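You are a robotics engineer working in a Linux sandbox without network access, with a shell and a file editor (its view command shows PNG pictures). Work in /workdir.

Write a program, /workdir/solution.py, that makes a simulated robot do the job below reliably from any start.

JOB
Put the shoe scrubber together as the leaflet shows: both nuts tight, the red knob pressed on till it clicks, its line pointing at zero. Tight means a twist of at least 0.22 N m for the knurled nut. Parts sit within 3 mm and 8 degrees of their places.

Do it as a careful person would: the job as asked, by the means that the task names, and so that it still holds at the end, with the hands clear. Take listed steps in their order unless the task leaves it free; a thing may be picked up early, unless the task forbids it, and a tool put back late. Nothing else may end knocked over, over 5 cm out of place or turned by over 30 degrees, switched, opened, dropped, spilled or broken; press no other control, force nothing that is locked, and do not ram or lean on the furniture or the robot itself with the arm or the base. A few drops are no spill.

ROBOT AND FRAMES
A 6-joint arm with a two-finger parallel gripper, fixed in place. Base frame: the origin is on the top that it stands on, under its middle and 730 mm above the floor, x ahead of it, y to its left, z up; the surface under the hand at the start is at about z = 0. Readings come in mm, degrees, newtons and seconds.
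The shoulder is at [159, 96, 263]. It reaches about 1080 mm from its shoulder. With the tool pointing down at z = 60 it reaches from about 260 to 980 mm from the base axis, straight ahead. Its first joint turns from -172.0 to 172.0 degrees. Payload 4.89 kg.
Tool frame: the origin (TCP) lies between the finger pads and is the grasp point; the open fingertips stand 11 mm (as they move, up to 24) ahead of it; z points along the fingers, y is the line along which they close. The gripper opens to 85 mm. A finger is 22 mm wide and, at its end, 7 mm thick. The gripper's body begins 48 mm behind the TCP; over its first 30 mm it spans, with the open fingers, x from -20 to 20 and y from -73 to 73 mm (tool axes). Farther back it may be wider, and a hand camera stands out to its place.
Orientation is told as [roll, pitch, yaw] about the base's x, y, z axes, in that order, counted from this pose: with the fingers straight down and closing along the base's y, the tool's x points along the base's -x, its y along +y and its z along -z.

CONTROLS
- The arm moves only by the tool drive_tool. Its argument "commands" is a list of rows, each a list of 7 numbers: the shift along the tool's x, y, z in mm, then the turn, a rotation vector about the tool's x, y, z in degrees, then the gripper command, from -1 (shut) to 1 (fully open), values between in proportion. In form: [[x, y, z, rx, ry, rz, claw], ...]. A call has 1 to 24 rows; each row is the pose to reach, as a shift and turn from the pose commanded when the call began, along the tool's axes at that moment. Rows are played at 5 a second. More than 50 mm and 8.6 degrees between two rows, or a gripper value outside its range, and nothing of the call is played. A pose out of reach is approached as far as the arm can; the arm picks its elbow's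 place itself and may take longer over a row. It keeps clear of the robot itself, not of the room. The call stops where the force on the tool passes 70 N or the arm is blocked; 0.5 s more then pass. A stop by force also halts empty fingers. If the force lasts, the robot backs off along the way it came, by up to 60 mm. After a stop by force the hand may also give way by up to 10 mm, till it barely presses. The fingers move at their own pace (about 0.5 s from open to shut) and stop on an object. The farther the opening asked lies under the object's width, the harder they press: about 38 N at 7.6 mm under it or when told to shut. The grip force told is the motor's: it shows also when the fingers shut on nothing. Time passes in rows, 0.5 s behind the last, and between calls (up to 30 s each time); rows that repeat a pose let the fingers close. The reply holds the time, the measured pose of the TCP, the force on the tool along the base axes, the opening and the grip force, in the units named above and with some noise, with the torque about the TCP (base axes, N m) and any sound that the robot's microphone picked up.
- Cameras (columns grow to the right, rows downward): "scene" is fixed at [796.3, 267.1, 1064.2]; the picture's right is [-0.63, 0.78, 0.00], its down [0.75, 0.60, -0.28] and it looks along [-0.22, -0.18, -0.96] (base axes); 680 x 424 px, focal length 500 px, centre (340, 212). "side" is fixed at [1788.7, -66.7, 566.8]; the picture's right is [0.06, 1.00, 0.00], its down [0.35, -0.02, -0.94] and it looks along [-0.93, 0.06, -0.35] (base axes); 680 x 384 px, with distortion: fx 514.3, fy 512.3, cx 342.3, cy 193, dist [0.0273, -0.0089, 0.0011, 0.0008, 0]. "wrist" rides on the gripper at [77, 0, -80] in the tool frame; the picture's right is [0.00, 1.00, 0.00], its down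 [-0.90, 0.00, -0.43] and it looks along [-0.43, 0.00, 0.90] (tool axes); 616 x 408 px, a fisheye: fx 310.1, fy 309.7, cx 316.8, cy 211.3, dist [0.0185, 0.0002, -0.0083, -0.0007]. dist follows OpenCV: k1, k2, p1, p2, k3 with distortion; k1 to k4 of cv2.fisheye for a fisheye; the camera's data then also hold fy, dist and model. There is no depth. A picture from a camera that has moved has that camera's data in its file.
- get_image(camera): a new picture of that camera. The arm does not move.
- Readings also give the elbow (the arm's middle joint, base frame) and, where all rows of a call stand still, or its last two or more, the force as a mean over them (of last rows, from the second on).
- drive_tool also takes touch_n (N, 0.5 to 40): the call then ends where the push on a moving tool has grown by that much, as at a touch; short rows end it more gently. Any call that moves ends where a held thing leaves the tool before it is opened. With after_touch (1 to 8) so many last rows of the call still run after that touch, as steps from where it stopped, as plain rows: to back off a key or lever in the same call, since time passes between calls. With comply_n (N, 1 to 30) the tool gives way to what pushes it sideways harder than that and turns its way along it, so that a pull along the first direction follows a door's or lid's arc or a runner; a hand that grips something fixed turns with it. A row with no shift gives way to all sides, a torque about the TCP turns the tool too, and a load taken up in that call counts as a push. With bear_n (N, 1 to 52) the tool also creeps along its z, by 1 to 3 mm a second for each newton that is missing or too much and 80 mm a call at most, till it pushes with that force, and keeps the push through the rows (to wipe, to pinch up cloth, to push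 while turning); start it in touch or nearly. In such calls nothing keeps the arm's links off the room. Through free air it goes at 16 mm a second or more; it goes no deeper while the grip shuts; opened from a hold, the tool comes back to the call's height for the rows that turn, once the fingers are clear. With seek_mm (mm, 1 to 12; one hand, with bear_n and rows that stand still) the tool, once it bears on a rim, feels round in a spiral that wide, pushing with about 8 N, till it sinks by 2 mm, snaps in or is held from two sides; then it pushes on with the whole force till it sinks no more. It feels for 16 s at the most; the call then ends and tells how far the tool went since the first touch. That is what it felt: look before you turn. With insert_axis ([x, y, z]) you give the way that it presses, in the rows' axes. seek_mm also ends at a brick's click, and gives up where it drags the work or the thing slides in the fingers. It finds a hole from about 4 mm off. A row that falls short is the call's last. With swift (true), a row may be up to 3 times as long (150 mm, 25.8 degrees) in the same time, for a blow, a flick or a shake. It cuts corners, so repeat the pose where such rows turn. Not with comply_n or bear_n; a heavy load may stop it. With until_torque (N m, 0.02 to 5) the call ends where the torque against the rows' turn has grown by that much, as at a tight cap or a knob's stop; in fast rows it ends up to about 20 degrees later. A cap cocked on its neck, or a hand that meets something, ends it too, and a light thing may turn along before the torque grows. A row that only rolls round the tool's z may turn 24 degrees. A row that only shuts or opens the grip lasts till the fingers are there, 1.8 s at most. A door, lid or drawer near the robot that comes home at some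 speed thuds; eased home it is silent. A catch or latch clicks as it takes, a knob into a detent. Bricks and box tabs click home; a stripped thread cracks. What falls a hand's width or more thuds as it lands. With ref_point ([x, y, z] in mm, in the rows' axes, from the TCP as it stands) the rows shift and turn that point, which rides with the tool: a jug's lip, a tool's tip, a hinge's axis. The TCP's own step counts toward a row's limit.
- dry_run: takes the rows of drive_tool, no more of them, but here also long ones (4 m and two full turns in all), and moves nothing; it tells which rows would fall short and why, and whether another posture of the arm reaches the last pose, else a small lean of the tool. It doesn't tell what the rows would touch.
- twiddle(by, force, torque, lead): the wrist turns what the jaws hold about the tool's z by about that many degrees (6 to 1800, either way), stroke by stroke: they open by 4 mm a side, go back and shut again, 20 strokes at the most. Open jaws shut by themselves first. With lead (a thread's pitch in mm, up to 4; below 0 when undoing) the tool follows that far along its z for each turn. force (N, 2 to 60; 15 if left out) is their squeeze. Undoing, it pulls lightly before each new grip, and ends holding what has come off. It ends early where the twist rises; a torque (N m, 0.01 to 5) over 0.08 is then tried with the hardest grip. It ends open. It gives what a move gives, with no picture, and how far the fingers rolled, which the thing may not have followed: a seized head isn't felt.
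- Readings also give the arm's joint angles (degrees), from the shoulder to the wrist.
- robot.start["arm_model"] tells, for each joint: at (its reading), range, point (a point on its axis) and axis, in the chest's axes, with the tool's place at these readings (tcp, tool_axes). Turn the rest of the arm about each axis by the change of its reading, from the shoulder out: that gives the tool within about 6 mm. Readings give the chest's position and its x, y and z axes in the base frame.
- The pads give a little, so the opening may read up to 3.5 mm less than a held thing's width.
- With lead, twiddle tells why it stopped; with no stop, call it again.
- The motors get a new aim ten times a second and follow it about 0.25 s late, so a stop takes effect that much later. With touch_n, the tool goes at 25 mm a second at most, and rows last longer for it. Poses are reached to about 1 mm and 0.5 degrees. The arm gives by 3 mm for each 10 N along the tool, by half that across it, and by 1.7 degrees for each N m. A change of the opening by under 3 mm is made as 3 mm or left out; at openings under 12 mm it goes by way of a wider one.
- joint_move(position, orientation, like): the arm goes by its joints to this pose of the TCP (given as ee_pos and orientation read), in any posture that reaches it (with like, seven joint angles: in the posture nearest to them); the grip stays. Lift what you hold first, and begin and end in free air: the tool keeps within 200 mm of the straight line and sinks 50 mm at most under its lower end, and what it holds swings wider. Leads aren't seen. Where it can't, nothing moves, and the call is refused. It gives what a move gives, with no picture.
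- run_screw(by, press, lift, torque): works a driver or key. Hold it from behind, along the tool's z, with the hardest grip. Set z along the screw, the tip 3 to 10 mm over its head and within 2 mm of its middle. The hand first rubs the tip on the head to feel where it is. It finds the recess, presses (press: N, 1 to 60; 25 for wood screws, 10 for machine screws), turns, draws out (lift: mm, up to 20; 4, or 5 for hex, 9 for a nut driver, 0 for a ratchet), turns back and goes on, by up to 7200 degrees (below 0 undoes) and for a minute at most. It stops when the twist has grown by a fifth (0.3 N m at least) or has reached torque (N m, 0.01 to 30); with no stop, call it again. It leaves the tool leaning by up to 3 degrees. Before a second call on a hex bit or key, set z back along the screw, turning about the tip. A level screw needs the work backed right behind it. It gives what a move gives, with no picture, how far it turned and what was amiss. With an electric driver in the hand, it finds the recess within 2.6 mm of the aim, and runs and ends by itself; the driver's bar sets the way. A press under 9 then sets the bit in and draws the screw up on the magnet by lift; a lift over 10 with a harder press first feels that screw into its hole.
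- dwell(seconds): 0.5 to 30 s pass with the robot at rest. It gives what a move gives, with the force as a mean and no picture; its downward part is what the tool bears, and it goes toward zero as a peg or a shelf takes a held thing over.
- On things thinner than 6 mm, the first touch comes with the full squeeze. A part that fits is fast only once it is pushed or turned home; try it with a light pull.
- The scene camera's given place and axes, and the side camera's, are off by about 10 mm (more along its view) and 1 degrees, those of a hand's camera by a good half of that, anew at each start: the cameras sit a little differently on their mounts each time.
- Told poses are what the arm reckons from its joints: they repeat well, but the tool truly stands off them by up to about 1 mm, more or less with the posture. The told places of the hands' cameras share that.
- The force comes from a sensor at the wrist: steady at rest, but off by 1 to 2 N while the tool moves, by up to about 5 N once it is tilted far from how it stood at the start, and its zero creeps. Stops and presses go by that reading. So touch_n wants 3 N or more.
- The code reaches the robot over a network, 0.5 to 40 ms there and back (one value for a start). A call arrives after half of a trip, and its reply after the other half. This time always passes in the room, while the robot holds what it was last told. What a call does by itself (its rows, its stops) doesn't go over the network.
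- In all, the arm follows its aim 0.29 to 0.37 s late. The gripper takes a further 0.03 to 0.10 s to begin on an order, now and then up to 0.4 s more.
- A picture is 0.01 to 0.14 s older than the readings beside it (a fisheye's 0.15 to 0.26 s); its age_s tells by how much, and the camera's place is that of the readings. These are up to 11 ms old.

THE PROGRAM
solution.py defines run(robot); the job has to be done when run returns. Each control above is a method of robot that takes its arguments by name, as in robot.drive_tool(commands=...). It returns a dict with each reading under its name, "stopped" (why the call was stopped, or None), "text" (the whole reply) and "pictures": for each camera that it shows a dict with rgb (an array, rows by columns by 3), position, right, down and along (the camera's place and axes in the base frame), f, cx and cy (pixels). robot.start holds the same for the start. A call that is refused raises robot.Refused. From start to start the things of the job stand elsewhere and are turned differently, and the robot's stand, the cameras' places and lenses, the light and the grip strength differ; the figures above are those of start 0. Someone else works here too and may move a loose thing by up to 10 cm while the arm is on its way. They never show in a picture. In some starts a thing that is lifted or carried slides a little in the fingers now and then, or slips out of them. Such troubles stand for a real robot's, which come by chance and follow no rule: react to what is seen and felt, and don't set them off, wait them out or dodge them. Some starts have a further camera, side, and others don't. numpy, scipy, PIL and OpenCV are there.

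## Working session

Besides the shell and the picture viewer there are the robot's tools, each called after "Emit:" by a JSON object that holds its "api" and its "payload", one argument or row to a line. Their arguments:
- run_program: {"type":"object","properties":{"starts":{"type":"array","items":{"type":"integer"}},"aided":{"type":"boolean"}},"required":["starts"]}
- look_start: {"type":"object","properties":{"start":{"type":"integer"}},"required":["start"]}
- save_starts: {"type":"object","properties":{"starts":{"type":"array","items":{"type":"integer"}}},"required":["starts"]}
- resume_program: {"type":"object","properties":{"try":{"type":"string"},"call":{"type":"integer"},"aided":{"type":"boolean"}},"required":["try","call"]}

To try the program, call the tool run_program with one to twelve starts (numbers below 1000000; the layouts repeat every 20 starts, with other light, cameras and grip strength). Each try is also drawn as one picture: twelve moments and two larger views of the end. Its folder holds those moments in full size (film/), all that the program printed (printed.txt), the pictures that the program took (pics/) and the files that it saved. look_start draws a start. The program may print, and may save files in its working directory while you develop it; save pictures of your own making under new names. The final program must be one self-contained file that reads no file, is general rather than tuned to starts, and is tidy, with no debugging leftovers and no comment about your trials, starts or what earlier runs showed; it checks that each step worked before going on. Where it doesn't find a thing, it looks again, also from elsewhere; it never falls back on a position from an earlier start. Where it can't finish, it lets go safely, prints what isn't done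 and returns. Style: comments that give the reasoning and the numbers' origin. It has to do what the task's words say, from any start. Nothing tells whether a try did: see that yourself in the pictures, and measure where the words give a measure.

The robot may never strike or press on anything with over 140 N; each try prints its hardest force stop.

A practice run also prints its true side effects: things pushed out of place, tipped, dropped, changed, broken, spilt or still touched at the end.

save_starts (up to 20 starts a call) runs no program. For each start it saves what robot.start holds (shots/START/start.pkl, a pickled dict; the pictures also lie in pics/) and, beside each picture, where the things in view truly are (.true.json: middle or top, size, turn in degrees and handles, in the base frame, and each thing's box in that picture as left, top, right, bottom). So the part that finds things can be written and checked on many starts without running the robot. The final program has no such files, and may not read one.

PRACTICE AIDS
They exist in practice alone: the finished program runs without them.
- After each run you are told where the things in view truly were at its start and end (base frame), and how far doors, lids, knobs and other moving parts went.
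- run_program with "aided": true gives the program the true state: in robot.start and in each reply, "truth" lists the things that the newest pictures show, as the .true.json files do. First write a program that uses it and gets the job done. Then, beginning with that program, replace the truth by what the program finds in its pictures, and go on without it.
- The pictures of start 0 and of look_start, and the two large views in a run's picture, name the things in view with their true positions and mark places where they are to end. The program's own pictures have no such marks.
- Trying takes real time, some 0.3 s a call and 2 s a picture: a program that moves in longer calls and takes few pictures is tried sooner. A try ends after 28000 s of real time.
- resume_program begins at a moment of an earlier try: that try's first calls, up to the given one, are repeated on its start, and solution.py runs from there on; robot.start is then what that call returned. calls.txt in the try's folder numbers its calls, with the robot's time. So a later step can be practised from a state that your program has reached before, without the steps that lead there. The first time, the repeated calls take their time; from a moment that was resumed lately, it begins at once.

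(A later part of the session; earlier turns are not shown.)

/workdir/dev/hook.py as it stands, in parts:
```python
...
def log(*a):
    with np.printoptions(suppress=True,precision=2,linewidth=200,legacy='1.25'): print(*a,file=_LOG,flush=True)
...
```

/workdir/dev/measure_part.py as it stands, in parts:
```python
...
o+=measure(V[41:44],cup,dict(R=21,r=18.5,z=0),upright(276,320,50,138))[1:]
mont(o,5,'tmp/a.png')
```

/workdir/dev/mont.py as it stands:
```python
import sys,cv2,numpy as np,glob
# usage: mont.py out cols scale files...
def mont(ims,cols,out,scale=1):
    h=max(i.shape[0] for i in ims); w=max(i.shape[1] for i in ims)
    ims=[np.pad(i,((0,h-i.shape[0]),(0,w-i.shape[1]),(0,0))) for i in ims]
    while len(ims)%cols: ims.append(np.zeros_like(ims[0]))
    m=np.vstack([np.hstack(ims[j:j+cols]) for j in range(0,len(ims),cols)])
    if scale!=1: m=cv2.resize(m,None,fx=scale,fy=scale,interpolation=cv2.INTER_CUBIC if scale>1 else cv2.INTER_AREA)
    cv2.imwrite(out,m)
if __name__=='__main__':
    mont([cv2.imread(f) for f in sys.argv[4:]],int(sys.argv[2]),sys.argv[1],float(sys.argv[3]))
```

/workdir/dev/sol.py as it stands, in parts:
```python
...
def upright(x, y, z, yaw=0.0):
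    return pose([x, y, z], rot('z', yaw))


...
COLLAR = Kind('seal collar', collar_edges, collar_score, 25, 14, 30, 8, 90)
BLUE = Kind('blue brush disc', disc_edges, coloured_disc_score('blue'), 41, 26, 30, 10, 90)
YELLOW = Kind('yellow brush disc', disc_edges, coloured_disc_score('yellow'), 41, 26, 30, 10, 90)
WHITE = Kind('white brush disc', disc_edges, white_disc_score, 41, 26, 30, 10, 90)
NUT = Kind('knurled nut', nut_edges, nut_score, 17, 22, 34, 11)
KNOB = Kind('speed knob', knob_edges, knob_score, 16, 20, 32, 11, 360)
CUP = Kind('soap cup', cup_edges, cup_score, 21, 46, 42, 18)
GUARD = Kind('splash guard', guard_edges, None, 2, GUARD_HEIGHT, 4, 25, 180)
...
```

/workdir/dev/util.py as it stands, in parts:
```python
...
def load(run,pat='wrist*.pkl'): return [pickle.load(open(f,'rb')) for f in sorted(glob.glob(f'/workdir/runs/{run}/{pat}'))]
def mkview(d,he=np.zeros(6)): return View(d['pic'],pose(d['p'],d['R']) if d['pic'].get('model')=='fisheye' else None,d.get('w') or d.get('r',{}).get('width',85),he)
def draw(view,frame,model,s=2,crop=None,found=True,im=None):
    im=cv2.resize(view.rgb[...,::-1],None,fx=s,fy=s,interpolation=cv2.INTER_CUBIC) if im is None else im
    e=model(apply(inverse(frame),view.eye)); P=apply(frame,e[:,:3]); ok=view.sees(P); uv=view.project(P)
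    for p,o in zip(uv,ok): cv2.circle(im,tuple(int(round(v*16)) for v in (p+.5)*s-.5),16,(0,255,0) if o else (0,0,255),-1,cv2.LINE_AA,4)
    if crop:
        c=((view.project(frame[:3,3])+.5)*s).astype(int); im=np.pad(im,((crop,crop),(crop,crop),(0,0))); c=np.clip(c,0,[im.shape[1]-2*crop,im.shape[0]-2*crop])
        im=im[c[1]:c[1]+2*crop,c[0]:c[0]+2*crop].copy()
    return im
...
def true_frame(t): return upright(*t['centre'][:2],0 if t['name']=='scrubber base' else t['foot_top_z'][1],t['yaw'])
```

Emit:
{"api": "run_program", "payload": {
  "starts": [21,38,35],
  "aided": true
}}

```text
start 21: the program crashed; ended at 1018 s after 455 calls; force stops 0; side effects: scrub guard is still touched; picture: runs/018_start21/film.png
truly, at the start (base frame, mm): scrubber base middle [609.0, 43.0, 82.0], turned 126.0 degrees; seal collar middle [418.0, 195.0, 11.0], turned 145.0 degrees; blue brush disc middle [844.0, -250.0, 17.0], turned 150.0 degrees; yellow brush disc middle [834.0, -103.0, 17.0], turned 130.0 degrees; white brush disc middle [338.0, 139.0, 17.0], turned 155.0 degrees; seal collar middle [471.0, 248.0, 11.0], turned 120.0 degrees; blue brush disc middle [263.0, 214.0, 17.0], turned 120.0 degrees; yellow brush disc middle [765.0, -179.0, 17.0], turned 143.0 degrees; white brush disc middle [912.0, -174.0, 17.0], turned 116.0 degrees; splash guard middle [742.0, -282.0, 59.0], turned 138.0 degrees; soap cup middle [317.0, 296.0, 27.0], turned 135.0 degrees; knurled nut middle [367.0, 246.0, 15.0], turned 135.0 degrees; knurled nut middle [420.0, 299.0, 15.0], turned 135.0 degrees; speed knob middle [349.0, 431.0, 10.0], turned 66.0 degrees; shoe scrubber leaflet middle [357.0, -168.0, 133.0], turned 136.0 degrees; dark parts tray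 middle [355.0, 231.0, 6.0], turned 135.0 degrees
truly, at the end (base frame, mm): scrubber base middle [609.0, 43.0, 82.0], turned 125.0 degrees; blue brush disc middle [603.0, 76.0, 85.0], turned -145.0 degrees; yellow brush disc middle [603.0, 76.0, 111.0], turned 125.0 degrees; white brush disc middle [603.0, 75.0, 137.0], turned 126.0 degrees; seal collar middle [603.0, 76.0, 65.0], turned 128.0 degrees; blue brush disc middle [678.0, -30.0, 85.0], turned 125.0 degrees; yellow brush disc middle [679.0, -31.0, 111.0], turned 124.0 degrees; white brush disc middle [679.0, -30.0, 137.0], turned 125.0 degrees; splash guard middle [637.0, 84.0, 274.0], turned 170.0 degrees; soap cup middle [317.0, 296.0, 27.0], turned 135.0 degrees; knurled nut middle [603.0, 75.0, 161.0], turned 92.0 degrees; knurled nut middle [678.0, -31.0, 161.0], turned 84.0 degrees; speed knob middle [349.0, 431.0, 10.0], turned 66.0 degrees; shoe scrubber leaflet middle [357.0, -168.0, 133.0], turned 136.0 degrees; dark parts tray middle [355.0, 231.0, 6.0], turned 135.0 degrees
Trying again: a finger met something beside the seal collar.
Trying again: the splash guard would not go into its seat.
Trying again: the splash guard would not go into its seat.
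Trying again: the splash guard would not go into its seat.
Traceback (most recent call last):
  File "solution.py", line 1451, in run
    Job(robot).assemble()
    ~~~~~~~~~~~~~~~~~~~^^
  File "solution.py", line 1441, in assemble
    self.fit(Seat(GUARD, CHANNEL, CHANNEL_TOP, DECK_Z + GUARD_HEIGHT, DECK_Z + GUARD_HEIGHT + 5))
    ~~~~~~~~^^^^^^^^^^^^^^^^^^^^^^^^^^^^^^^^^^^^^^^^^^^^^^^^^^^^^^^^^^^^^^^^^^^^^^^^^^^^^^^^^^^^^
  File "solution.py", line 1397, in fit
    raise Unfinished(f'the {seat.kind.name} could not be fitted')
<run_path>.Unfinished: the splash guard could not be fitted

start 38: the program crashed; ended at 501 s after 313 calls; force stops 1, the hardest at 81 N; side effects: scrub nut1 is still touched; picture: runs/018_start38/film.png
truly, at the start (base frame, mm): scrubber base middle [324.0, 39.0, 82.0], turned -8.0 degrees; seal collar middle [317.0, -190.0, 11.0], turned -80.0 degrees; blue brush disc middle [346.0, 460.0, 17.0], turned -79.0 degrees; yellow brush disc middle [243.0, 355.0, 17.0], turned -99.0 degrees; white brush disc middle [413.0, -207.0, 17.0], turned -70.0 degrees; seal collar middle [242.0, -190.0, 11.0], turned -105.0 degrees; blue brush disc middle [413.0, -313.0, 17.0], turned -105.0 degrees; yellow brush disc middle [345.0, 354.0, 17.0], turned -86.0 degrees; white brush disc middle [244.0, 461.0, 17.0], turned -113.0 degrees; splash guard middle [437.0, 406.0, 59.0], turned -91.0 degrees; soap cup middle [317.0, -333.0, 27.0], turned -90.0 degrees; knurled nut middle [317.0, -262.0, 15.0], turned -90.0 degrees; knurled nut middle [242.0, -262.0, 15.0], turned -90.0 degrees; speed knob middle [102.0, -310.0, 10.0], turned 165.0 degrees; dark brush tray middle [325.0, 407.0, 9.0], turned -91.0 degrees; pink t-shirt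 middle [649.0, 413.0, 46.0], its own corners (two of the hem, then the upper outer ends) [[747.0, 371.0, 2.0], [715.0, 390.0, 2.0], [746.0, 453.0, 31.0], [744.0, 439.0, 4.0]], the middle of its top edge [590.0, 435.0, 79.0], 12% lying open
truly, at the end (base frame, mm): scrubber base middle [359.0, 45.0, 82.0], turned -6.0 degrees; seal collar middle [387.0, 28.0, 65.0], turned -4.0 degrees; blue brush disc middle [387.0, 29.0, 85.0], turned 174.0 degrees; yellow brush disc middle [258.0, 42.0, 111.0], turned 175.0 degrees; white brush disc middle [258.0, 43.0, 137.0], turned -7.0 degrees; seal collar middle [258.0, 43.0, 65.0], turned -95.0 degrees; blue brush disc middle [258.0, 43.0, 85.0], turned -96.0 degrees; yellow brush disc middle [387.0, 28.0, 111.0], turned -99.0 degrees; white brush disc middle [388.0, 29.0, 137.0], turned 174.0 degrees; splash guard middle [437.0, 406.0, 59.0], turned -91.0 degrees; soap cup middle [317.0, -333.0, 27.0], turned -90.0 degrees; knurled nut middle [317.0, -262.0, 15.0], turned -90.0 degrees; knurled nut middle [371.0, 90.0, 308.0], turned -17.0 degrees; speed knob middle [102.0, -310.0, 10.0], turned 165.0 degrees; shoe scrubber leaflet middle [650.0, 29.0, 133.0], turned -94.0 degrees
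Trying again: the hand fell short of its aim.
Trying again: the hand fell short of its aim.
Trying again: the hand fell short of its aim.
Traceback (most recent call last):
  File "solution.py", line 1451, in run
    Job(robot).assemble()
    ~~~~~~~~~~~~~~~~~~~^^
  File "solution.py", line 1440, in assemble
    self.fit(Seat(NUT, at, SPINDLE_TOP, NUT_TOP, 181.5, 179.5, index))
    ~~~~~~~~^^^^^^^^^^^^^^^^^^^^^^^^^^^^^^^^^^^^^^^^^^^^^^^^^^^^^^^^^^
  File "solution.py", line 1397, in fit
    raise Unfinished(f'the {seat.kind.name} could not be fitted')
<run_path>.Unfinished: the knurled nut could not be fitted

start 35: the program ran to its end; ended at 1071 s after 490 calls; force stops 0; side effects: none; picture: runs/018_start35/film.png
truly, at the start (base frame, mm): scrubber base middle [167.0, -517.0, 82.0], turned -25.0 degrees; seal collar middle [267.0, -740.0, 11.0], turned -80.0 degrees; blue brush disc middle [295.0, -148.0, 17.0], turned -76.0 degrees; yellow brush disc middle [197.0, -258.0, 17.0], turned -96.0 degrees; white brush disc middle [363.0, -757.0, 17.0], turned -70.0 degrees; seal collar middle [192.0, -740.0, 11.0], turned -105.0 degrees; blue brush disc middle [363.0, -863.0, 17.0], turned -105.0 degrees; yellow brush disc middle [299.0, -254.0, 17.0], turned -83.0 degrees; white brush disc middle [193.0, -152.0, 17.0], turned -110.0 degrees; splash guard middle [389.0, -198.0, 59.0], turned -88.0 degrees; soap cup middle [267.0, -883.0, 27.0], turned -90.0 degrees; knurled nut middle [267.0, -812.0, 15.0], turned -90.0 degrees; knurled nut middle [167.0, -853.0, 15.0], turned 45.0 degrees; speed knob middle [35.0, -888.0, 10.0], turned 16.0 degrees
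truly, at the end (base frame, mm): scrubber base middle [167.0, -516.0, 82.0], turned -26.0 degrees; seal collar middle [71.0, -486.0, 65.0], turned -115.0 degrees; blue brush disc middle [188.0, -542.0, 85.0], turned -115.0 degrees; yellow brush disc middle [188.0, -542.0, 111.0], turned -116.0 degrees; white brush disc middle [71.0, -485.0, 137.0], turned -114.0 degrees; seal collar middle [188.0, -542.0, 65.0], turned -116.0 degrees; blue brush disc middle [71.0, -485.0, 85.0], turned -116.0 degrees; yellow brush disc middle [71.0, -485.0, 111.0], turned -116.0 degrees; white brush disc middle [188.0, -541.0, 137.0], turned 154.0 degrees; splash guard middle [163.0, -442.0, 113.0], turned -26.0 degrees; soap cup middle [297.0, -532.0, 81.0], turned 154.0 degrees; knurled nut middle [71.0, -485.0, 161.0], turned -113.0 degrees; knurled nut middle [188.0, -542.0, 161.0], turned 38.0 degrees; speed knob middle [261.0, -606.0, 70.0], turned -28.0 degrees
Trying again: the hand fell short of its aim.
Trying again: the hand fell short of its aim.
```

```bash
cd /workdir; grep -n -B7 -A1 TROUBLE runs/018_start21/log.txt | head -12 | cut -c1-250; grep -n "grip splash" runs/018_start21/log.txt | head -1; awk '/grip splash/{f=1} f' runs/018_start21/log.txt | head -52 | cut -c1-220
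```

```text
41-  #28 dry every row is in reach
42-grip seal collar 5 90 0
43-  #29 drive 2  t 46.8 [418.5, 194.7, 132.7] [0.2, 0.0, 89.8] F [-0.1, 0.1, 0.3] Tz -0.01 w 51.8 0.1 j 9.3 6.3 -80.5  
44-  #30 drive 5  t 48.5 [417.5, 194.9, 64.0] [0.0, 0.0, 90.3] F [0.26, -0.21, -0.4] Tz -0.03 w 51.8 0.0 j 9.4 18.1 -80.9  
45-  #31 PIC wrist014
46-measure [417.75 194.43  18.42] 54.1 0.51 tilted 1.7 0.49 ERR [30.8 -4.6  0.4] yaw 0 tilt 0
47-  #32 drive 6 {'touch_n': 10} t 50.6 [417.9, 194.9, 38.8] [0.3, 0.0, 89.8] F [0.4, -0.2, 1.7] Tz 0.01 w 51.8 0.1 j 9.4 23.0 -80.4 STOP stopped in row 6: the force on the tool changed by as much as was asked; the commanded pos 
48:TROUBLE a finger met something beside the seal collar
49-  #33 drive 4  t 52.1 [417.8, 194.9, 38.8] [0.2, 0.0, 89.8] F [0.4, -0.5, 1.38] Tz 0.02 w 51.8 0.1 j 9.4 23.0 -80.4  
--
596-feed (-5, 0, 0) [ -5.42  -0.31 177.61  -0.07] True
597-  #390 drive 3  t 929.1 [560.3, 3.7, 182.2] [-0.1, 6.1, -54.4] F [0.74, 0.28, -0.44] Tz -0.01 w 4.0 36.1 j -16.9 12.7 37.3  
549:grip splash guard 2 317.7091231353535 0
grip splash guard 2 317.7091231353535 0
  #359 dry every row is in reach
  #360 drive 8  t 890.1 [760.3, -230.5, 224.1] [0.0, 0.3, -42.1] F [0.22, -0.51, 0.75] Tz -0.03 w 85.3 0.2 j -28.7 37.4 13.3  
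  #361 PIC wrist101
measure [ 742.06 -281.69  114.25] 137.8 0.87 tilted 1.4 0.89 ERR [0.1 0.3 0.3] yaw -0 tilt 0
  #362 dry every row is in reach
grip splash guard 2 317.781248263699 0
  #363 drive 2  t 891.9 [727.1, -268.2, 213.6] [0.0, -0.2, -42.1] F [0.3, -0.1, -0.3] Tz -0.01 w 26.3 0.2 j -32.6 35.3 9.5  
  #364 drive 5  t 893.5 [727.9, -268.5, 160.5] [0.0, 0.2, -42.1] F [0.26, -0.01, 0.25] Tz -0.01 w 26.3 0.1 j -32.6 38.8 9.4  
  #365 PIC wrist102
measure [ 741.95 -281.81  114.06] 137.7 0.81 tilted 1.7 0.86 ERR [-0.   0.2  0.1] yaw -0 tilt 0
  #366 drive 10 {'touch_n': 10} t 896.4 [727.4, -269.0, 113.0] [0.0, -0.2, -42.5] F [0.0, -0.5, 1.0] Tz 0.0 w 26.3 0.0 j -32.7 42.0 9.8  
  #367 drive 4  t 898.0 [726.6, -268.5, 113.0] [0.0, -0.2, -42.5] F [0.52, 0.01, 1.27] Tz -0.02 w 4.0 36.1 j -32.7 41.9 9.8  
  #368 drive 7  t 900.1 [726.8, -268.6, 153.1] [0.0, -0.1, -42.5] F [-0.02, 0.0, -0.68] Tz -0.03 w 4.0 36.5 j -32.7 39.0 9.8  
  #369 PIC wrist103
held [-0.31  0.05  0.01  0.   -0.    0.09] 0.71 slid [ 1.28  0.16  1.49  0.18 -9.88  0.86] 0.92 ERR [0.4 0.9 0.1] yaw -0 tilt 0
  #370 drive 16  t 904.0 [567.0, -6.2, 304.1] [0.3, 9.8, -53.8] F [0.26, -0.15, -0.49] Tz 0.01 w 4.0 36.0 j -18.9 6.1 34.5  
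  #371 PIC wrist104
held [ 0.07 -0.49  0.01 -0.02  0.    0.11] 0.71 slid [-1.8  -0.62 -1.48 -0.16  2.69 -0.09] 0.96 ERR [ 4.  -5.4  1.9] yaw -1 tilt 10
follow_base [ 0.07 -0.14 -0.04  0.09] 0.97 118
  #372 drive 6  t 906.0 [566.3, -4.0, 194.4] [-0.1, 6.9, -54.3] F [0.58, -0.45, -0.51] Tz -0.02 w 4.0 36.6 j -17.8 12.6 36.3  
  #373 PIC wrist105
held [-0.    0.2  -0.   -0.02  0.    0.14] 0.67 slid [-1.28  0.23 -0.57 -0.01  1.42 -0.04] 0.92 ERR [ 3.4 -4.9  2.5] yaw -1 tilt 7
follow_base [-0.34  0.18  0.05 -0.15] 0.96 83
  #374 drive 3  t 907.3 [565.7, -4.0, 193.4] [0.1, 5.6, -54.0] F [-0.54, -0.79, -0.61] Tz -0.1 w 4.0 36.0 j -17.5 12.2 36.3  
  #375 drive 9 {'touch_n': 6} t 909.5 [565.8, -4.0, 177.9] [0.2, 5.3, -54.1] F [0.8, 0.0, 1.6] Tz -0.1 w 4.0 36.1 j -17.5 13.5 36.5 STOP stopped in row 8: the force on the tool changed by as much as was asked; the comman
feed (0, 0, 0) [ -0.56   0.1  178.07   0.1 ] True
  #376 drive 3  t 910.7 [565.2, -3.4, 181.9] [0.1, 5.8, -54.2] F [0.44, 0.05, -0.52] Tz -0.01 w 4.0 36.7 j -17.5 13.2 36.5  
  #377 drive 5 {'touch_n': 6} t 912.1 [565.7, -3.2, 177.9] [0.2, 5.4, -54.2] F [1.0, -0.1, 0.4] Tz -0.03 w 4.0 36.5 j -17.4 13.5 36.7 STOP stopped in row 4: the force on the tool changed by as much as was asked; the comm
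feed (0, 0, 0) [  0.15  -0.24 178.03   0.  ] True
  #378 drive 3  t 913.4 [564.9, -3.9, 181.9] [0.2, 5.9, -54.3] F [2.17, 1.69, -0.91] Tz -0.03 w 4.0 36.2 j -17.7 13.2 36.5  
  #379 drive 5 {'touch_n': 6} t 914.7 [565.6, -4.4, 177.8] [0.0, 5.5, -54.4] F [1.8, 1.3, 1.1] Tz -0.08 w 4.0 36.1 j -17.5 13.6 36.8 STOP stopped in row 4: the force on the tool changed by as much as was asked; the comma
feed (0, 1.2, 0) [ -0.77   0.6  177.89  -0.18] True
  #380 drive 3  t 916.0 [565.4, -3.1, 182.1] [-0.2, 5.8, -54.3] F [0.92, 0.07, -0.99] Tz 0.0 w 4.0 36.2 j -17.4 13.3 36.8  
  #381 drive 6 {'touch_n': 6} t 917.4 [566.3, -2.2, 177.9] [-0.4, 5.5, -54.4] F [0.5, -0.9, 0.1] Tz 0.0 w 4.0 36.9 j -17.1 13.8 37.2 STOP stopped in row 5: the force on the tool changed by as much as was asked; the comma
feed (0, -1.2, 0) [  0.62  -1.27 177.99  -0.14] True
  #382 drive 3  t 918.6 [563.6, -1.5, 182.0] [0.2, 5.7, -54.0] F [1.0, -0.04, -0.65] Tz -0.1 w 4.0 36.4 j -17.4 13.0 36.5  
  #383 drive 6 {'touch_n': 6} t 920.0 [564.0, -1.6, 178.1] [0.2, 5.5, -54.1] F [0.5, 0.5, 1.6] Tz -0.05 w 4.0 36.5 j -17.3 13.4 36.7 STOP stopped in row 4: the force on the tool changed by as much as was asked; the comma
feed (2.5, 0, 0) [  2.44   0.19 178.19   0.1 ] True
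  #384 drive 3  t 921.2 [566.6, -5.8, 182.2] [0.2, 5.7, -54.0] F [0.08, -0.25, -0.96] Tz -0.09 w 4.0 36.2 j -17.7 13.4 36.2  
  #385 drive 6 {'touch_n': 6} t 922.6 [567.3, -5.9, 177.5] [0.2, 5.4, -54.2] F [0.7, -0.4, 1.4] Tz -0.02 w 4.0 36.0 j -17.7 13.8 36.4 STOP stopped in row 4: the force on the tool changed by as much as was asked; the comm
feed (-2.5, 0, 0) [ -2.98   0.01 177.63   0.  ] True
  #386 drive 3  t 923.9 [562.2, 0.8, 181.8] [0.1, 5.6, -54.1] F [0.11, -0.82, -0.1] Tz -0.08 w 4.0 35.9 j -17.1 12.8 36.9  
  #387 drive 5 {'touch_n': 6} t 925.2 [562.5, 0.9, 178.2] [0.2, 5.6, -54.2] F [0.4, -0.5, 2.0] Tz -0.02 w 4.0 36.3 j -17.1 13.2 36.9 STOP stopped in row 4: the force on the tool changed by as much as was asked; the comma
feed (5, 0, 0) [  5.34   0.01 178.25   0.  ] True
  #388 drive 3  t 926.4 [568.3, -7.8, 182.3] [0.2, 5.6, -54.1] F [0.12, -0.13, -0.74] Tz -0.01 w 4.0 36.4 j -17.9 13.5 36.1  
  #389 drive 6 {'touch_n': 6} t 927.8 [569.0, -7.7, 177.4] [-0.1, 5.2, -54.3] F [1.7, -0.6, 0.1] Tz -0.03 w 4.0 36.6 j -17.6 14.1 36.6 STOP stopped in row 5: the force on the tool changed by as much as was asked; the com
feed (-5, 0, 0) [ -5.42  -0.31 177.61  -0.07] True
  #390 drive 3  t 929.1 [560.3, 3.7, 182.2] [-0.1, 6.1, -54.4] F [0.74, 0.28, -0.44] Tz -0.01 w 4.0 36.1 j -16.9 12.7 37.3  
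  #391 drive 6 {'touch_n': 6} t 930.5 [561.5, 3.2, 178.3] [-0.1, 5.7, -54.4] F [-0.2, -0.3, 1.3] Tz -0.03 w 4.0 36.4 j -16.8 13.2 37.4 STOP stopped in row 5: the force on the tool changed by as much as was asked; the com
feed (8, 0, 0) [  7.79  -0.45 178.31  -0.17] True
  #392 drive 3  t 931.8 [569.8, -10.2, 182.7] [0.2, 5.5, -54.1] F [1.16, 0.31, -0.23] Tz -0.01 w 4.0 36.7 j -18.0 13.7 35.9  
```

```bash
cd /workdir; grep -n -B2 TROUBLE runs/018_start38/log.txt | cut -c1-420 | head -4;  grep -n STOP runs/018_start38/log.txt | grep -v touch_n | cut -c1-400; grep -n -B2 TROUBLE runs/018_start35/log.txt | cut -c1-420; grep -E "refind|elbow" runs/018_start3?/log.txt | head
```

```text
463-  #293 drive 16  t 473.9 [258.1, 42.0, 234.3] [-0.2, 0.1, -36.0] F [0.5, -0.5, -0.4] Tz -0.01 w 34.1 40.1 j -29.1 -52.3 6.9  {'out of reach, approached as far as the arm can': "row 13 (row 13: the arm would meet the robot's body; short by 9.0 mm and 0.0 degrees)", 'stops so far': '1, the hardest at 81 N'}
464-  #294 drive 4  t 474.8 [258.1, 41.9, 234.2] [-0.2, 0.0, -36.1] F [0.3, -0.3, -0.2] Tz -0.01 w 34.1 40.1 j -29.1 -52.3 6.9  {'out of reach, approached as far as the arm can': "row 1 (row 1: the arm would meet the robot's body; short by 9.0 mm and 0.0 degrees)", 'stops so far': '1, the hardest at 81 N'}
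465:TROUBLE the hand fell short of its aim
--
26:  #23 drive 18  t 45.7 [357.9, 23.8, 128.3] [-0.6, -0.4, -97.5] F [3.4, 1.0, 0.2] Tz 0.02 w 12.0 41.1 j -21.6 -9.2 75.9 STOP stopped in row 7: the force on the tool passed its limit at 81 N (the readings are from af {'stops so far': '1, the hardest at 81 N'}
670-  seen guard 0.74 fit [ 242.65 -123.49  113.68] 0.59 ERR [ 79.7 318.5 -54.3] yaw 28 tilt 4
671-  #431 drive 12  t 977.4 [110.6, -313.9, 330.1] [0.2, 20.8, -107.8] F [-0.5, 0.7, 2.8] Tz -0.07 w 85.2 0.0 j -106.4 -14.1 1.3  {'out of reach, approached as far as the arm can': "row 4 (row 4: the arm would meet the robot's body; short by 5.0 mm and 1.0 degrees)"}
672:TROUBLE the hand fell short of its aim
--
707-  seen guard 0.73 fit [ 261.57 -123.22  114.7 ] 0.56 ERR [ 98.6 318.8 -53.3] yaw 28 tilt 4
708-  #455 drive 12  t 1016.2 [110.9, -314.1, 329.2] [0.3, 21.0, -107.6] F [-0.7, 0.8, 2.5] Tz -0.06 w 85.2 0.0 j -106.3 -13.9 1.2  {'out of reach, approached as far as the arm can': "row 4 (row 4: the arm would meet the robot's body; short by 5.0 mm and 1.0 degrees)"}
709:TROUBLE the hand fell short of its aim
runs/018_start35/log.txt:elbow room 130.0
runs/018_start35/log.txt:refind_base [ 166.84 -515.61   -0.09] -25.855340192688747 0.8098360655737705 305
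runs/018_start35/log.txt:refind_base [ 166.87 -515.63   -0.21] -25.84432290866629 0.8426229508196721 305
runs/018_start38/log.txt:elbow room 382.4097707142791
runs/018_start38/log.txt:refind_base [329.45  40.83  -0.18] -7.19537915404838 0.792 500
runs/018_start38/log.txt:refind_base [358.26  45.81  -0.22] -6.086432263380719 0.7435897435897436 546
runs/018_start38/log.txt:refind_base [357.85  46.08   0.1 ] -5.988354638560631 0.7232472324723247 542
runs/018_start38/log.txt:refind_base [358.14  45.96  -0.19] -6.142937822504712 0.7254335260115607 346
runs/018_start38/log.txt:refind_base [358.11  46.    -0.2 ] -6.165775213988094 0.7159420289855073 345
runs/018_start38/log.txt:refind_base [357.99  45.99   0.1 ] -6.208477671695731 0.7217391304347827 345
```

```bash
cd /workdir; for s in 21 38 35; do stat -c '%y %n' runs/018_start$s/scene000.pkl runs/018_start$s/log.txt; done; du -sh runs/018_start35; df -h /workdir | tail -1; python3 - <<'E'
import sys; sys.path.insert(0,'dev')
from util import *
import re
def mount_of(run):
    for l in open(f'/workdir/runs/{run}/log.txt'):
        if l.startswith('mount'): m=np.array(l[l.index('[')+1:l.index(']')].split(),float)
    return m
ims=[]
for run,n in (('018_start21',102),('018_start21',103)):
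    d=pickle.load(open(f'runs/{run}/wrist{n:03d}.pkl','rb')); v=mkview(d,mount_of(run))
    t=[t for t in d['truth'] if t['name']=='splash guard'][0]; F=true_frame(t)
    ims.append(draw(v,F,guard_edges,s=1.5))
mont(ims,2,'tmp/a.png')
E
cat >> dev/util.py <<'E'
def mount_of(run):
    for l in open(f'/workdir/runs/{run}/log.txt'):
        if l.startswith('mount'): m=np.array(l[l.index('[')+1:l.index(']')].split(),float)
    return m
def pic(run,n):
    d=pickle.load(open(f'/workdir/runs/{run}/wrist{n:03d}.pkl','rb')); return mkview(d,mount_of(run)),d['truth']
E
```

```text
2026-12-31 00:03:18.444482221 +0000 runs/018_start21/scene000.pkl
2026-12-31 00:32:25.780364074 +0000 runs/018_start21/log.txt
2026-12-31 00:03:18.272558265 +0000 runs/018_start38/scene000.pkl
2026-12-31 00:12:11.664306031 +0000 runs/018_start38/log.txt
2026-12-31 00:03:17.323936021 +0000 runs/018_start35/scene000.pkl
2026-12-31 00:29:40.332356164 +0000 runs/018_start35/log.txt
162M	runs/018_start35
/dev/vda        252G  2.5G   79G   3% /
```

View /workdir/tmp/a.png

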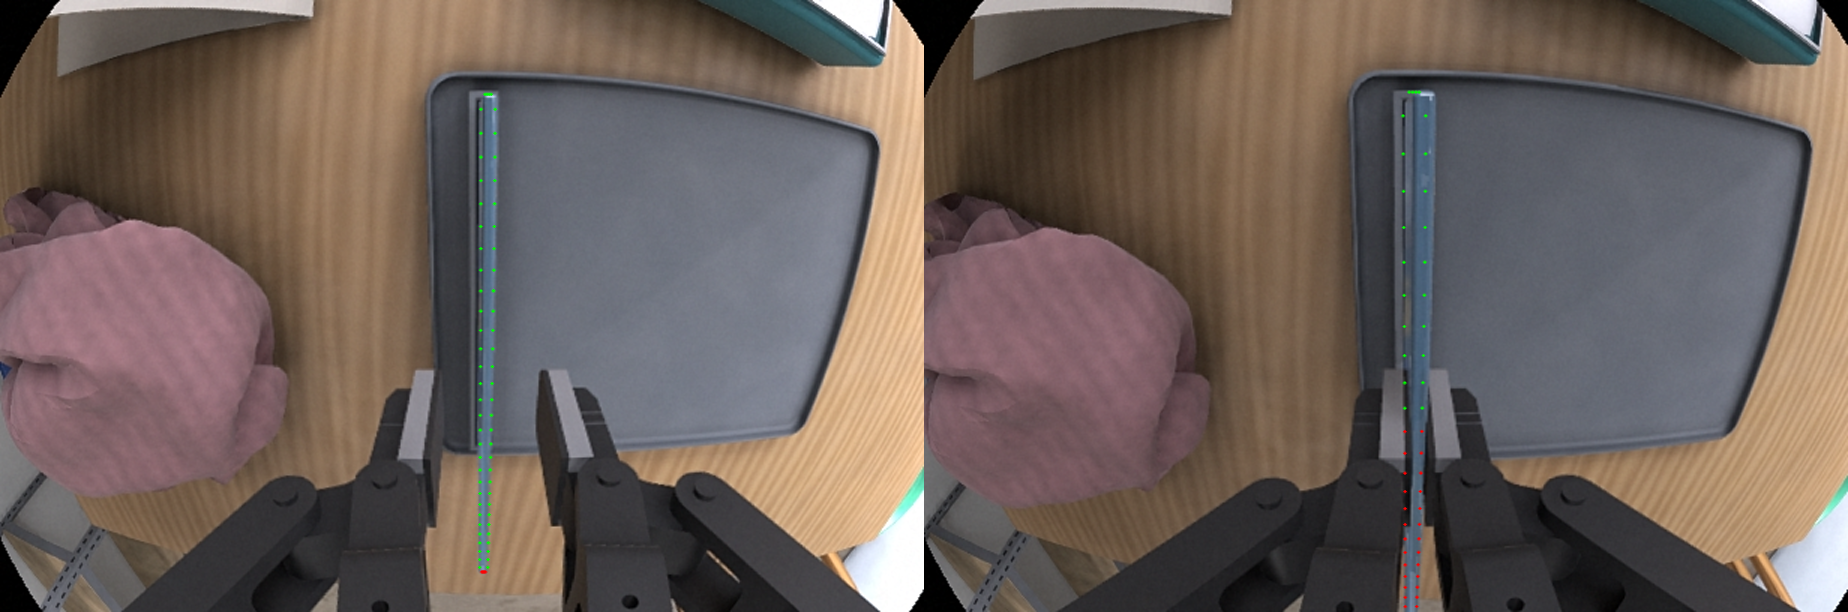

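```bash
cd /workdir; cat > dev/summ.py <<'E'
import sys,re,glob,numpy as np
# compact statistics of a run's logs
def nums(s): return [float(x) for x in re.findall(r'-?\d+\.?\d*(?:e-?\d+)?',s)]
for f in sorted(sum([glob.glob(f'/workdir/runs/{p}*/log.txt') for p in sys.argv[1:]],[])):
    print('==',f.split('/')[-2]); kind='?'
    for l in open(f):
        l=l.rstrip()
        if l.startswith('grip'): kind=l.split()[1]
        if l.startswith('held'):
            n=nums(l); a=np.array(n[:6]); sh=n[6]; b=np.array(n[7:13]); sb=n[13]; e=np.array(n[14:17]) if len(n)>14 else np.zeros(3)
            if sh<.62 or sb>sh+.1 or np.abs(e[:2]).max(initial=0)>1.3 or abs(e[2])>2.2: print(kind,l[:170])
        elif l.startswith('seated'): print(l[:140])
        elif l.startswith(('tighten','TROUBLE')): print(l[:140])
        elif l.startswith('feed') and l.endswith('True'): print(kind,l[:100])
E
python3 dev/summ.py 018 | grep -v '^splash feed' | cut -c1-170; grep -E "twidd" runs/018_start35/log.txt | head -7 | cut -c1-330; ls -l --time-style=+%T runs/018_start35/*.pkl | awk '{print $6,$7}' | sed 's/runs.018_start35.//' | sort | awk 'NR%9==0' | tr '\n' ' '
```

```text
== 018_start21
TROUBLE a finger met something beside the seal collar
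seated seal collar [-0.34 -0.15 -0.41 -0.  ] 0.85 47 ERR [-0.3 -0.   0.4] yaw -0 tilt 0
seated seal collar [-0.11  0.04 -0.87  0.  ] 0.73 48 ERR [0.1 0.2 0.4] yaw -2 tilt 0
blue feed (0, 0, 0) [  0.11  -0.23 168.28  -0.11] True
blue feed (0, 0, 0) [ -0.    -0.37 168.28  -0.11] True
blue feed (1.3, 0.0, 0) [  0.45  -0.33 168.07  -0.21] True
blue feed (-1.3, 0.0, 0) [ -0.22   0.06 168.38   0.19] True
blue feed (0.0, 1.3, 0) [  0.12  -0.3  168.08  -0.41] True
blue feed (-0.0, -1.3, 0) [  0.06  -0.55 167.97   0.09] True
blue feed (0, 0, 5) [ -0.19  -0.48 168.58   4.99] True
seated blue brush disc [-0.15  0.18 -0.4  -0.  ] 0.65 37 ERR [-0.6 -0.1  0.8] yaw 1 tilt 0
blue held [-0.13  0.12 -0.   -0.   -0.    0.06] 0.64 slid [-1.37 -0.09  2.14 -1.14  0.89 -1.74] 0.88 ERR [ 0.  -0.1  0.2] yaw -2 tilt 0
seated blue brush disc [ 0.22  0.15 -0.69 -0.  ] 0.68 37 ERR [-0.3  0.1  0.7] yaw -0 tilt 0
yellow held [ 0.05  1.35  0.06 -0.    0.   -0.38] 0.61 slid [-1.66  1.47  2.71 -0.18  1.7  -5.01] 0.81 ERR [-0.1  0.5  0.6] yaw -5 tilt 0
seated yellow brush disc [-0.09 -0.08 -0.48  0.  ] 0.76 38 ERR [-0.2  0.6  0.7] yaw 2 tilt 0
yellow held [-0.09  0.3   0.   -0.   -0.   -0.15] 0.64 slid [-1.24  0.7   2.08  0.18  0.71  0.36] 0.85 ERR [ 0.2 -0.4  0.5] yaw 0 tilt 0
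seated yellow brush disc [ 0.17  0.27 -1.34  0.  ] 0.86 36 ERR [-0.2  0.3 -0. ] yaw -0 tilt 0
white held [-0.06  0.28  0.02  0.   -0.   -0.13] 0.67 slid [-1.09  0.7   1.32  0.64  2.48 -3.44] 0.85 ERR [-0.7  0.5  0.1] yaw -4 tilt 0
white feed (0, 0, 0) [  0.     0.05 166.23   0.07] True
seated white brush disc [-0.09  0.25 -0.1   0.  ] 0.68 38 ERR [-0.8  0.3  1.2] yaw -1 tilt 0
seated white brush disc [ 0.21  0.68 -1.31  0.  ] 0.57 40 ERR [-0.4  0.   0.1] yaw -1 tilt 0
knurled feed (0, 0, 0) [  0.04  -0.18 178.91  -0.24] True
tighten 5 0.1 0.42 stopped in row 8: th
seated knurled nut [-0.49  0.29 -0.53  0.  ] 0.83 52 ERR [0.4 1.  0.8] yaw 0 tilt 0
knurled feed (0, 0, 0) [ -0.24  -0.27 178.72  -0.13] True
tighten 6 0.17 0.42 stopped in row 14: t
seated knurled nut [ 0.16 -0.17 -1.    0.  ] 0.81 52 ERR [-0.   1.1  0.4] yaw 0 tilt 0
splash held [-0.31  0.05  0.01  0.   -0.    0.09] 0.71 slid [ 1.28  0.16  1.49  0.18 -9.88  0.86] 0.92 ERR [0.4 0.9 0.1] yaw -0 tilt 0
splash held [ 0.07 -0.49  0.01 -0.02  0.    0.11] 0.71 slid [-1.8  -0.62 -1.48 -0.16  2.69 -0.09] 0.96 ERR [ 4.  -5.4  1.9] yaw -1 tilt 10
splash held [-0.    0.2  -0.   -0.02  0.    0.14] 0.67 slid [-1.28  0.23 -0.57 -0.01  1.42 -0.04] 0.92 ERR [ 3.4 -4.9  2.5] yaw -1 tilt 7
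TROUBLE the splash guard would not go into its seat
splash held [ 0.01 -0.11  0.    0.    0.   -0.04] 0.79 slid [ 2.17 -0.02 -0.21  0.13  0.93 -0.22] 1.0 ERR [ 3.1 -5.1  1.9] yaw -0 tilt 5
splash held [-0.33  0.03 -0.02 -0.01 -0.    0.13] 0.96 slid [-1.25  0.26  2.09 -0.1   1.32 -0.08] 0.92 ERR [ 2.6 -2.8  1.7] yaw -1 tilt 5
TROUBLE the splash guard would not go into its seat
splash held [-0.51 -0.37 -0.03 -0.01 -0.    0.18] 0.83 slid [-2.66 -0.4   0.71  0.1  -0.74  0.31] 0.96 ERR [ 2.5 -5.2  5.2] yaw -1 tilt 8
splash held [-0.44 -0.01 -0.03 -0.02 -0.    0.27] 0.83 slid [-0.23  0.35  3.76  0.16 -1.04  0.25] 1.0 ERR [ 3.9 -4.6  5.4] yaw -1 tilt 7
TROUBLE the splash guard would not go into its seat
== 018_start35
seated seal collar [-0.01 -0.2  -0.24 -0.  ] 0.88 49 ERR [ 0.5  0.4 -0.4] yaw -1 tilt 0
seal feed (0, 0, 0) [  0.12  -0.43 156.38  -0.2 ] True
seated seal collar [-0.23 -0.25 -0.49 -0.  ] 0.86 49 ERR [ 0.  -0.3 -0.7] yaw -1 tilt 0
seated blue brush disc [ 0.07  0.17 -1.28  0.  ] 0.63 38 ERR [-0.1  0.5 -1.4] yaw -1 tilt 0
seated blue brush disc [-0.02  0.05 -1.61  0.  ] 0.78 37 ERR [ 0.1 -0.4 -1.8] yaw -2 tilt 0
yellow held [-0.12  0.07  0.01  0.   -0.01 -0.48] 0.75 slid [-0.1   0.05  0.09  0.12 -0.23 -3.95] 0.86 ERR [-0.  -0.1 -0.1] yaw 0 tilt 0
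seated yellow brush disc [ 0.07  0.17 -0.98 -0.  ] 0.68 38 ERR [-0.1  0.6 -0.9] yaw 0 tilt 0
yellow held [-0.34  0.41 -0.07 -0.02 -0.01  0.19] 0.81 slid [-0.22  0.57  0.09  0.75 -1.11  0.5 ] 0.95 ERR [ 0.5  0.7 -0.3] yaw 0 tilt 0
yellow held [ 0.25 -0.21  0.03 -0.02 -0.01  0.19] 0.82 slid [ 0.4   0.04  0.14  1.1  -0.91  0.08] 0.95 ERR [ 0.1 -0.1 -0.7] yaw 0 tilt 0
yellow feed (0, 0, 0) [  0.22  -0.49 168.71   0.  ] True
seated yellow brush disc [ 0.01 -0.02 -0.3   0.  ] 0.65 37 ERR [ 0.1  0.6 -0.4] yaw -0 tilt 0
seated white brush disc [-0.07  0.05 -0.18 -0.  ] 0.74 38 ERR [ 0.6  0.7 -0.1] yaw -2 tilt 0
white feed (0, 0, 0) [  0.34  -0.61 168.02   0.05] True
white feed (0, 0, 0) [  0.41  -0.67 167.94   0.17] True
white feed (1.3, 0.0, 0) [  0.42  -0.67 168.24  -0.31] True
white feed (-1.3, 0.0, 0) [  0.22  -0.52 167.99   0.29] True
white feed (0.0, 1.3, 0) [  0.05   1.28 168.15  -0.15] True
white feed (-0.0, -1.3, 0) [  0.33  -0.84 167.65   0.39] True
seated white brush disc [ 0.3   0.65 -0.06 -0.  ] 0.75 48 ERR [ 0.5  0.2 -0. ] yaw -1 tilt 0
knurled feed (0, 0, 0) [  0.1   -0.1  178.77  -0.09] True
tighten 6 -0.2 0.49 None
seated knurled nut [-0.45  0.75 -2.14 -0.  ] 0.85 52 ERR [-0.5 -0.7 -2.1] yaw 0 tilt 0
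knurled feed (0, 0, 0) [  0.09  -0.12 179.35  -0.23] True
tighten 6 0.13 0.42 stopped in row 23: t
seated knurled nut [ 0.06 -0.04 -1.06  0.  ] 0.87 52 ERR [ 0.   0.4 -1.2] yaw 0 tilt 0
splash held [-0.39 -0.03  0.01  0.    0.    0.24] 0.79 slid [-0.5   0.03  0.96 -0.02 -1.13  0.15] 0.92 ERR [ 0.6  0.7 -2.1] yaw -0 tilt 0
splash held [-0.33 -0.04  0.01  0.   -0.    0.21] 0.79 slid [-0.48 -0.16  3.11  0.02 -0.11  0.28] 0.92 ERR [ 0.7  0.5 -2. ] yaw -0 tilt 1
splash held [ 0.15 -0.04  0.    0.   -0.    0.01] 0.67 slid [-0.1   0.22  4.16 -0.01 -1.42 -0.1 ] 0.96 ERR [ 0.2  0.6 -2.1] yaw 0 tilt 0
seated splash guard [-0.4  -0.52 -1.05  0.01] 0.93 42 ERR [-0.1  0.1 -1.2] yaw 0 tilt 0
speed held [1.29 0.33 0.09 0.   0.   0.15] 0.76 slid [ 0.12  0.16  1.88 -1.31 -0.26 -2.46] 0.96 ERR [0.8 0.7 1.4] yaw -1 tilt 0
speed feed (0, 0, 0) [-0.01 -0.81 80.5   0.08] True
seated speed knob [ 0.13  0.01 -0.06 -2.  ] 0.95 57 ERR [ 0.2  0.3 -0.1] yaw 0 tilt 0
TROUBLE the hand fell short of its aim
TROUBLE the hand fell short of its aim
soap held [-0.08  0.05 -0.04  0.   -0.   -0.  ] 0.49 slid [-2.12 -0.02  0.03 -0.22  3.24  0.02] 0.61 ERR [-0.1 -0.6 -1.5] yaw 0 tilt 0
seated soap cup [ 0.27 -0.37  0.22 -0.  ] 0.97 80 ERR [-0.4 -0.4 -0.5] yaw 0 tilt 0
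== 018_start38
seal held [ 0.47  0.54  0.08 -0.08  0.01  0.37] 0.55 slid [ 1.11  1.05 -0.97  0.79 -0.27  2.86] 0.7 ERR [-0.3  0.6 -0.2] yaw 1 tilt 0
seal held [-0.2   0.26 -0.01  0.15  0.02 -0.69] 0.7 slid [-1.07  0.41  0.91  0.56  1.18 -1.02] 0.82 ERR [-0.4  1.1  0.9] yaw -1 tilt 1
seal held [-0.28 -0.31 -0.07  0.04  0.01 -0.17] 0.7 slid [-0.91 -0.39  0.56 -0.11  0.89  0.03] 0.82 ERR [-0.1  0.2  0.9] yaw -1 tilt 1
seated seal collar [ 0.06  0.27 -1.73  0.  ] 0.83 47 ERR [-0.5  0.3 -1.6] yaw -2 tilt 0
seated seal collar [ 0.02 -0.3  -1.87 -0.  ] 0.85 48 ERR [-0.2  0.2 -1.7] yaw -2 tilt 0
blue held [ 0.33  0.17  0.04  0.04 -0.   -0.21] 0.52 slid [ 2.55 -0.09 -1.52 -0.96 -6.7   0.78] 0.59 ERR [-1.4  0.5 -0.8] yaw 2 tilt 0
blue held [ 0.2  -0.12  0.03  0.09 -0.   -0.42] 0.51 slid [ 2.26 -0.63 -2.19 -2.16 -4.99  0.13] 0.66 ERR [-1.2  0.5 -0.7] yaw 2 tilt 0
blue feed (0, 0, 0) [ -0.32  -0.12 167.69  -0.25] True
seated blue brush disc [-0.01 -0.19  0.61 -0.  ] 0.56 36 ERR [-0.9  0.1  0.8] yaw -0 tilt 0
blue held [ 0.24  0.62  0.01  0.   -0.   -0.01] 0.46 slid [-1.76  1.58  2.6   1.99  2.59  1.37] 0.9 ERR [-0.4 -1.1  0.4] yaw 1 tilt 0
blue held [-0.02 -0.7  -0.07 -0.02  0.01 -0.48] 0.68 slid [ 2.11 -0.79 -2.05 -0.14 -3.58 -0.2 ] 0.93 ERR [-1.  -0.8 -2.1] yaw 0 tilt 3
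blue feed (0, 0, 0) [  0.29  -0.46 168.18   0.07] True
blue feed (0, 0, 0) [ -0.11  -0.13 168.88   0.07] True
seated blue brush disc [-0.38  0.04 -1.1   0.  ] 0.73 37 ERR [-0.6  0.  -0.9] yaw 0 tilt 0
yellow held [ 0.08 -0.29 -0.02  0.01 -0.   -0.05] 0.58 slid [ 3.05 -1.35 -1.36 -2.47 -5.11  0.32] 0.74 ERR [-0.5  0.1 -0. ] yaw 1 tilt 0
yellow feed (0, 0, 0) [  0.28   1.16 162.6    0.53] True
seated yellow brush disc [-0.2   0.14  0.4  -0.  ] 0.76 37 ERR [-0.7  0.9  0.6] yaw -2 tilt 0
yellow held [ 0.32 -0.17  0.09  0.    0.01  0.58] 0.58 slid [-0.18 -0.01  1.08  0.6  -0.23 -1.06] 0.7 ERR [-2.   1.2  1.4] yaw 3 tilt 1
seated yellow brush disc [-0.29 -0.11 -0.21 -0.  ] 0.55 38 ERR [-0.7  0.6  0. ] yaw 3 tilt 0
white held [-0.1   0.07 -0.03  0.18  0.   -1.66] 0.71 slid [ 1.    0.43 -0.11  1.21 -2.61 -1.92] 0.83 ERR [-0.2  0.3  0.4] yaw 1 tilt 0
seated white brush disc [-0.31  0.28  0.4  -0.  ] 0.62 42 ERR [-1.2  0.2  0.6] yaw 1 tilt 0
seated white brush disc [-0.26  0.22 -0.01 -0.  ] 0.51 39 ERR [-1.5 -0.2  0.2] yaw -0 tilt 0
TROUBLE the hand fell short of its aim
TROUBLE the hand fell short of its aim
TROUBLE the hand fell short of its aim
  #276 twidd 0 {'by': 360, 'force': 15, 'torque': 0.2, 'lead': 1.25} t 421.5 [70.9, -486.6, 190.1] [-0.9, -0.2, -104.7] F [-0.07, 0.54, 1.2] Tz 0.0 w 50.9 0.0 j -104.2 9.1 0.5  {'fingers rolled': 360.0, 'strokes': 4}
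  #278 twidd 0 {'by': 360, 'force': 15, 'torque': 0.2, 'lead': 1.25} t 451.6 [70.6, -486.4, 188.5] [0.2, 0.2, -104.8] F [-0.55, 0.72, 1.12] Tz 0.0 w 50.9 0.1 j -104.9 9.1 0.0  {'fingers rolled': 360.0, 'strokes': 4}
  #280 twidd 0 {'by': 360, 'force': 15, 'torque': 0.2, 'lead': 1.25} t 482.1 [70.9, -486.0, 187.4] [-0.8, -0.1, -104.8] F [-0.74, 0.26, 1.61] Tz -0.01 w 50.9 0.0 j -104.3 9.3 0.5  {'fingers rolled': 360.0, 'strokes': 4}
  #284 twidd 0 {'by': 360, 'force': 15, 'torque': 0.2, 'lead': 1.25} t 515.0 [70.8, -486.1, 186.9] [-0.3, -0.8, -104.4] F [-0.71, 0.58, 1.51] Tz 0.0 w 50.4 0.1 j -104.5 9.1 -0.2  {'fingers rolled': 360.0, 'strokes': 4}
  #286 twidd 0 {'by': 360, 'force': 15, 'torque': 0.2, 'lead': 1.25} t 545.4 [70.5, -485.7, 185.1] [0.2, 0.6, -104.9] F [-0.35, 0.1, 1.44] Tz -0.02 w 50.4 0.0 j -104.8 9.6 0.0  {'fingers rolled': 360.0, 'strokes': 4}
  #288 twidd 0 {'by': 360, 'force': 15, 'torque': 0.2, 'lead': 1.25} t 575.9 [71.3, -485.1, 183.8] [-0.7, 0.0, -104.9] F [-0.15, 0.29, 1.59] Tz -0.01 w 50.4 0.1 j -104.4 9.5 0.6  {'fingers rolled': 360.0, 'strokes': 4}
  #290 twidd 0 {'by': 360, 'force': 15, 'torque': 0.2, 'lead': 1.25} t 589.6 [70.4, -486.2, 184.9] [0.2, -0.1, -111.3] F [-0.25, 0.52, 1.49] Tz -0.01 w 50.4 0.1 j -104.9 9.4 6.4 STOP the twist at the wrist rose to the torque asked for {'fingers rolled': 1.0, 'strokes': 2}
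00:03:38 wrist008.pkl 00:04:20 wrist017.pkl 00:05:14 wrist026.pkl 00:05:55 wrist034.pkl 00:06:38 wrist044.pkl 00:07:20 wrist053.pkl 00:08:12 wrist062.pkl 00:08:58 wrist071.pkl 00:10:31 wrist080.pkl 00:18:46 wrist089.pkl 00:25:39 wrist098.pkl 00:27:32 wrist107.pkl 00:28:00 wrist116.pkl 00:28:32 wrist125.pkl 00:29:14 wrist134.pkl 
```

```bash
cd /workdir; awk '/grip blue/{f=1} f' runs/018_start21/log.txt | grep -v '^  #' | head -20 | cut -c1-170;  awk '/grip white/{f++} f>=3' runs/018_start35/log.txt | grep -v '^  #' | head -17 | cut -c1-170; python3 - <<'E'
import sys; sys.path.insert(0,'dev')
from util import *
ims=[]
import re
for run in ('018_start21','018_start35','018_start38'):
    last=None;kind=None;done=set()
    for l in open(f'runs/{run}/log.txt'):
        if 'PIC wrist' in l: last=int(l.split('wrist')[1])
        if l.startswith('grip'): kind=[k for k in (COLLAR,BLUE,YELLOW,WHITE,NUT,KNOB,CUP,GUARD) if k.name in l][0]
        if l.startswith('held') and kind in(COLLAR,BLUE,YELLOW,WHITE) and kind not in done:
            done.add(kind); v,T=pic(run,last); t=min([t for t in T if t['name']==kind.name],key=lambda t:np.linalg.norm(t['centre']-v.tool[:3,3]))
            F=upright(*t['centre'][:2],t['centre'][2]+kind.height/2,t['yaw'])
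            ims.append(draw(v,F,kind.edges,s=3,crop=190))
mont(ims,4,'tmp/a.png')
E
```

```text
grip blue brush disc 2 0 0
measure [262.74 214.17  28.73] 30.3 0.89 tilted 1.1 0.9 ERR [-0.3  0.2 -1.3] yaw 0 tilt 0
grip blue brush disc 2 15 0
measure [262.46 214.41  30.29] 116.3 0.74 tilted 1.8 0.77 ERR [-0.5  0.4  0.3] yaw -4 tilt 0
held [-0.21  0.42 -0.02 -0.   -0.01  0.64] 0.73 slid [-0.23  0.14  0.61 -1.34 -1.25 -0.34] 0.78 ERR [-0.6  0.8  0.5] yaw -4 tilt 0
held [-0.24  0.1  -0.02 -0.   -0.01  0.5 ] 0.81 slid [-0.34 -0.17  0.47 -1.2  -0.92 -0.17] 0.83 ERR [-0.9  0.5  0.5] yaw -5 tilt 0
follow_base [-0.37  0.12 -0.03  0.02] 0.85 208
held [ 0.24  0.08 -0.03 -0.   -0.01  0.41] 0.78 slid [ 0.35 -0.18  0.11 -1.14 -0.84 -0.01] 0.83 ERR [-0.2  0.1  1. ] yaw -6 tilt 0
follow_base [ 0.15  0.21 -0.01  0.01] 0.83 206
feed (0, 0, 0) [  0.11  -0.23 168.28  -0.11] True
feed (0, 0, 0) [ -0.    -0.37 168.28  -0.11] True
feed (1.3, 0.0, 0) [  0.45  -0.33 168.07  -0.21] True
feed (-1.3, 0.0, 0) [ -0.22   0.06 168.38   0.19] True
feed (0.0, 1.3, 0) [  0.12  -0.3  168.08  -0.41] True
feed (-0.0, -1.3, 0) [  0.06  -0.55 167.97   0.09] True
feed (0, 0, 5) [ -0.19  -0.48 168.58   4.99] True
feed (0, 0, -5) [  0.12  -0.19 159.87  -4.91] False
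lower 105.45823753693321 False
seated blue brush disc [-0.15  0.18 -0.4  -0.  ] 0.65 37 ERR [-0.6 -0.1  0.8] yaw 1 tilt 0
  seen blue brush disc 1.0 [ 843.96 -249.15] fit [ 843.56 -249.36   28.03] 0.91 ERR [-0.4  0.6 -2. ] yaw 6 tilt 0
grip white brush disc 76 330 -24
measure [ 192.6  -151.63   30.02] 68.9 0.95 tilted 0.3 0.95 ERR [-0.4  0.4  0. ] yaw -1 tilt 0
grip white brush disc 75 345 -24
measure [ 192.79 -151.62   29.96] 69.7 0.88 tilted 0.6 0.87 ERR [-0.2  0.4 -0. ] yaw -0 tilt 0
held [ 0.2   0.46  0.1   0.4   0.   -0.9 ] 0.64 slid [ 1.07 -0.41 -0.29 -1.36 -1.05  0.57] 0.74 ERR [-0.2  0.9  0.3] yaw 1 tilt 0
held [ 0.22  0.51  0.14  0.92  0.01 -2.07] 0.69 slid [ 0.18  1.02  0.2   2.16  0.03 -4.49] 0.77 ERR [ 0.2  0.1 -0.3] yaw 3 tilt 0
follow_base [-0.13  0.37 -0.01 -0.01] 0.81 160
held [-0.14  0.35 -0.03  0.46  0.   -1.03] 0.82 slid [-0.46  0.66  0.15  1.25  0.4  -1.62] 0.88 ERR [ 0.   0.7 -0.4] yaw 4 tilt 0
follow_base [ 0.09 -0.28 -0.02 -0.02] 0.81 166
feed (0, 0, 0) [  0.34  -0.61 168.02   0.05] True
feed (0, 0, 0) [  0.41  -0.67 167.94   0.17] True
feed (1.3, 0.0, 0) [  0.42  -0.67 168.24  -0.31] True
feed (-1.3, 0.0, 0) [  0.22  -0.52 167.99   0.29] True
feed (0.0, 1.3, 0) [  0.05   1.28 168.15  -0.15] True
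feed (-0.0, -1.3, 0) [  0.33  -0.84 167.65   0.39] True
feed (0, 0, 5) [  0.57  -0.18 159.     4.93] False
lower 149.54658395996876 False
```

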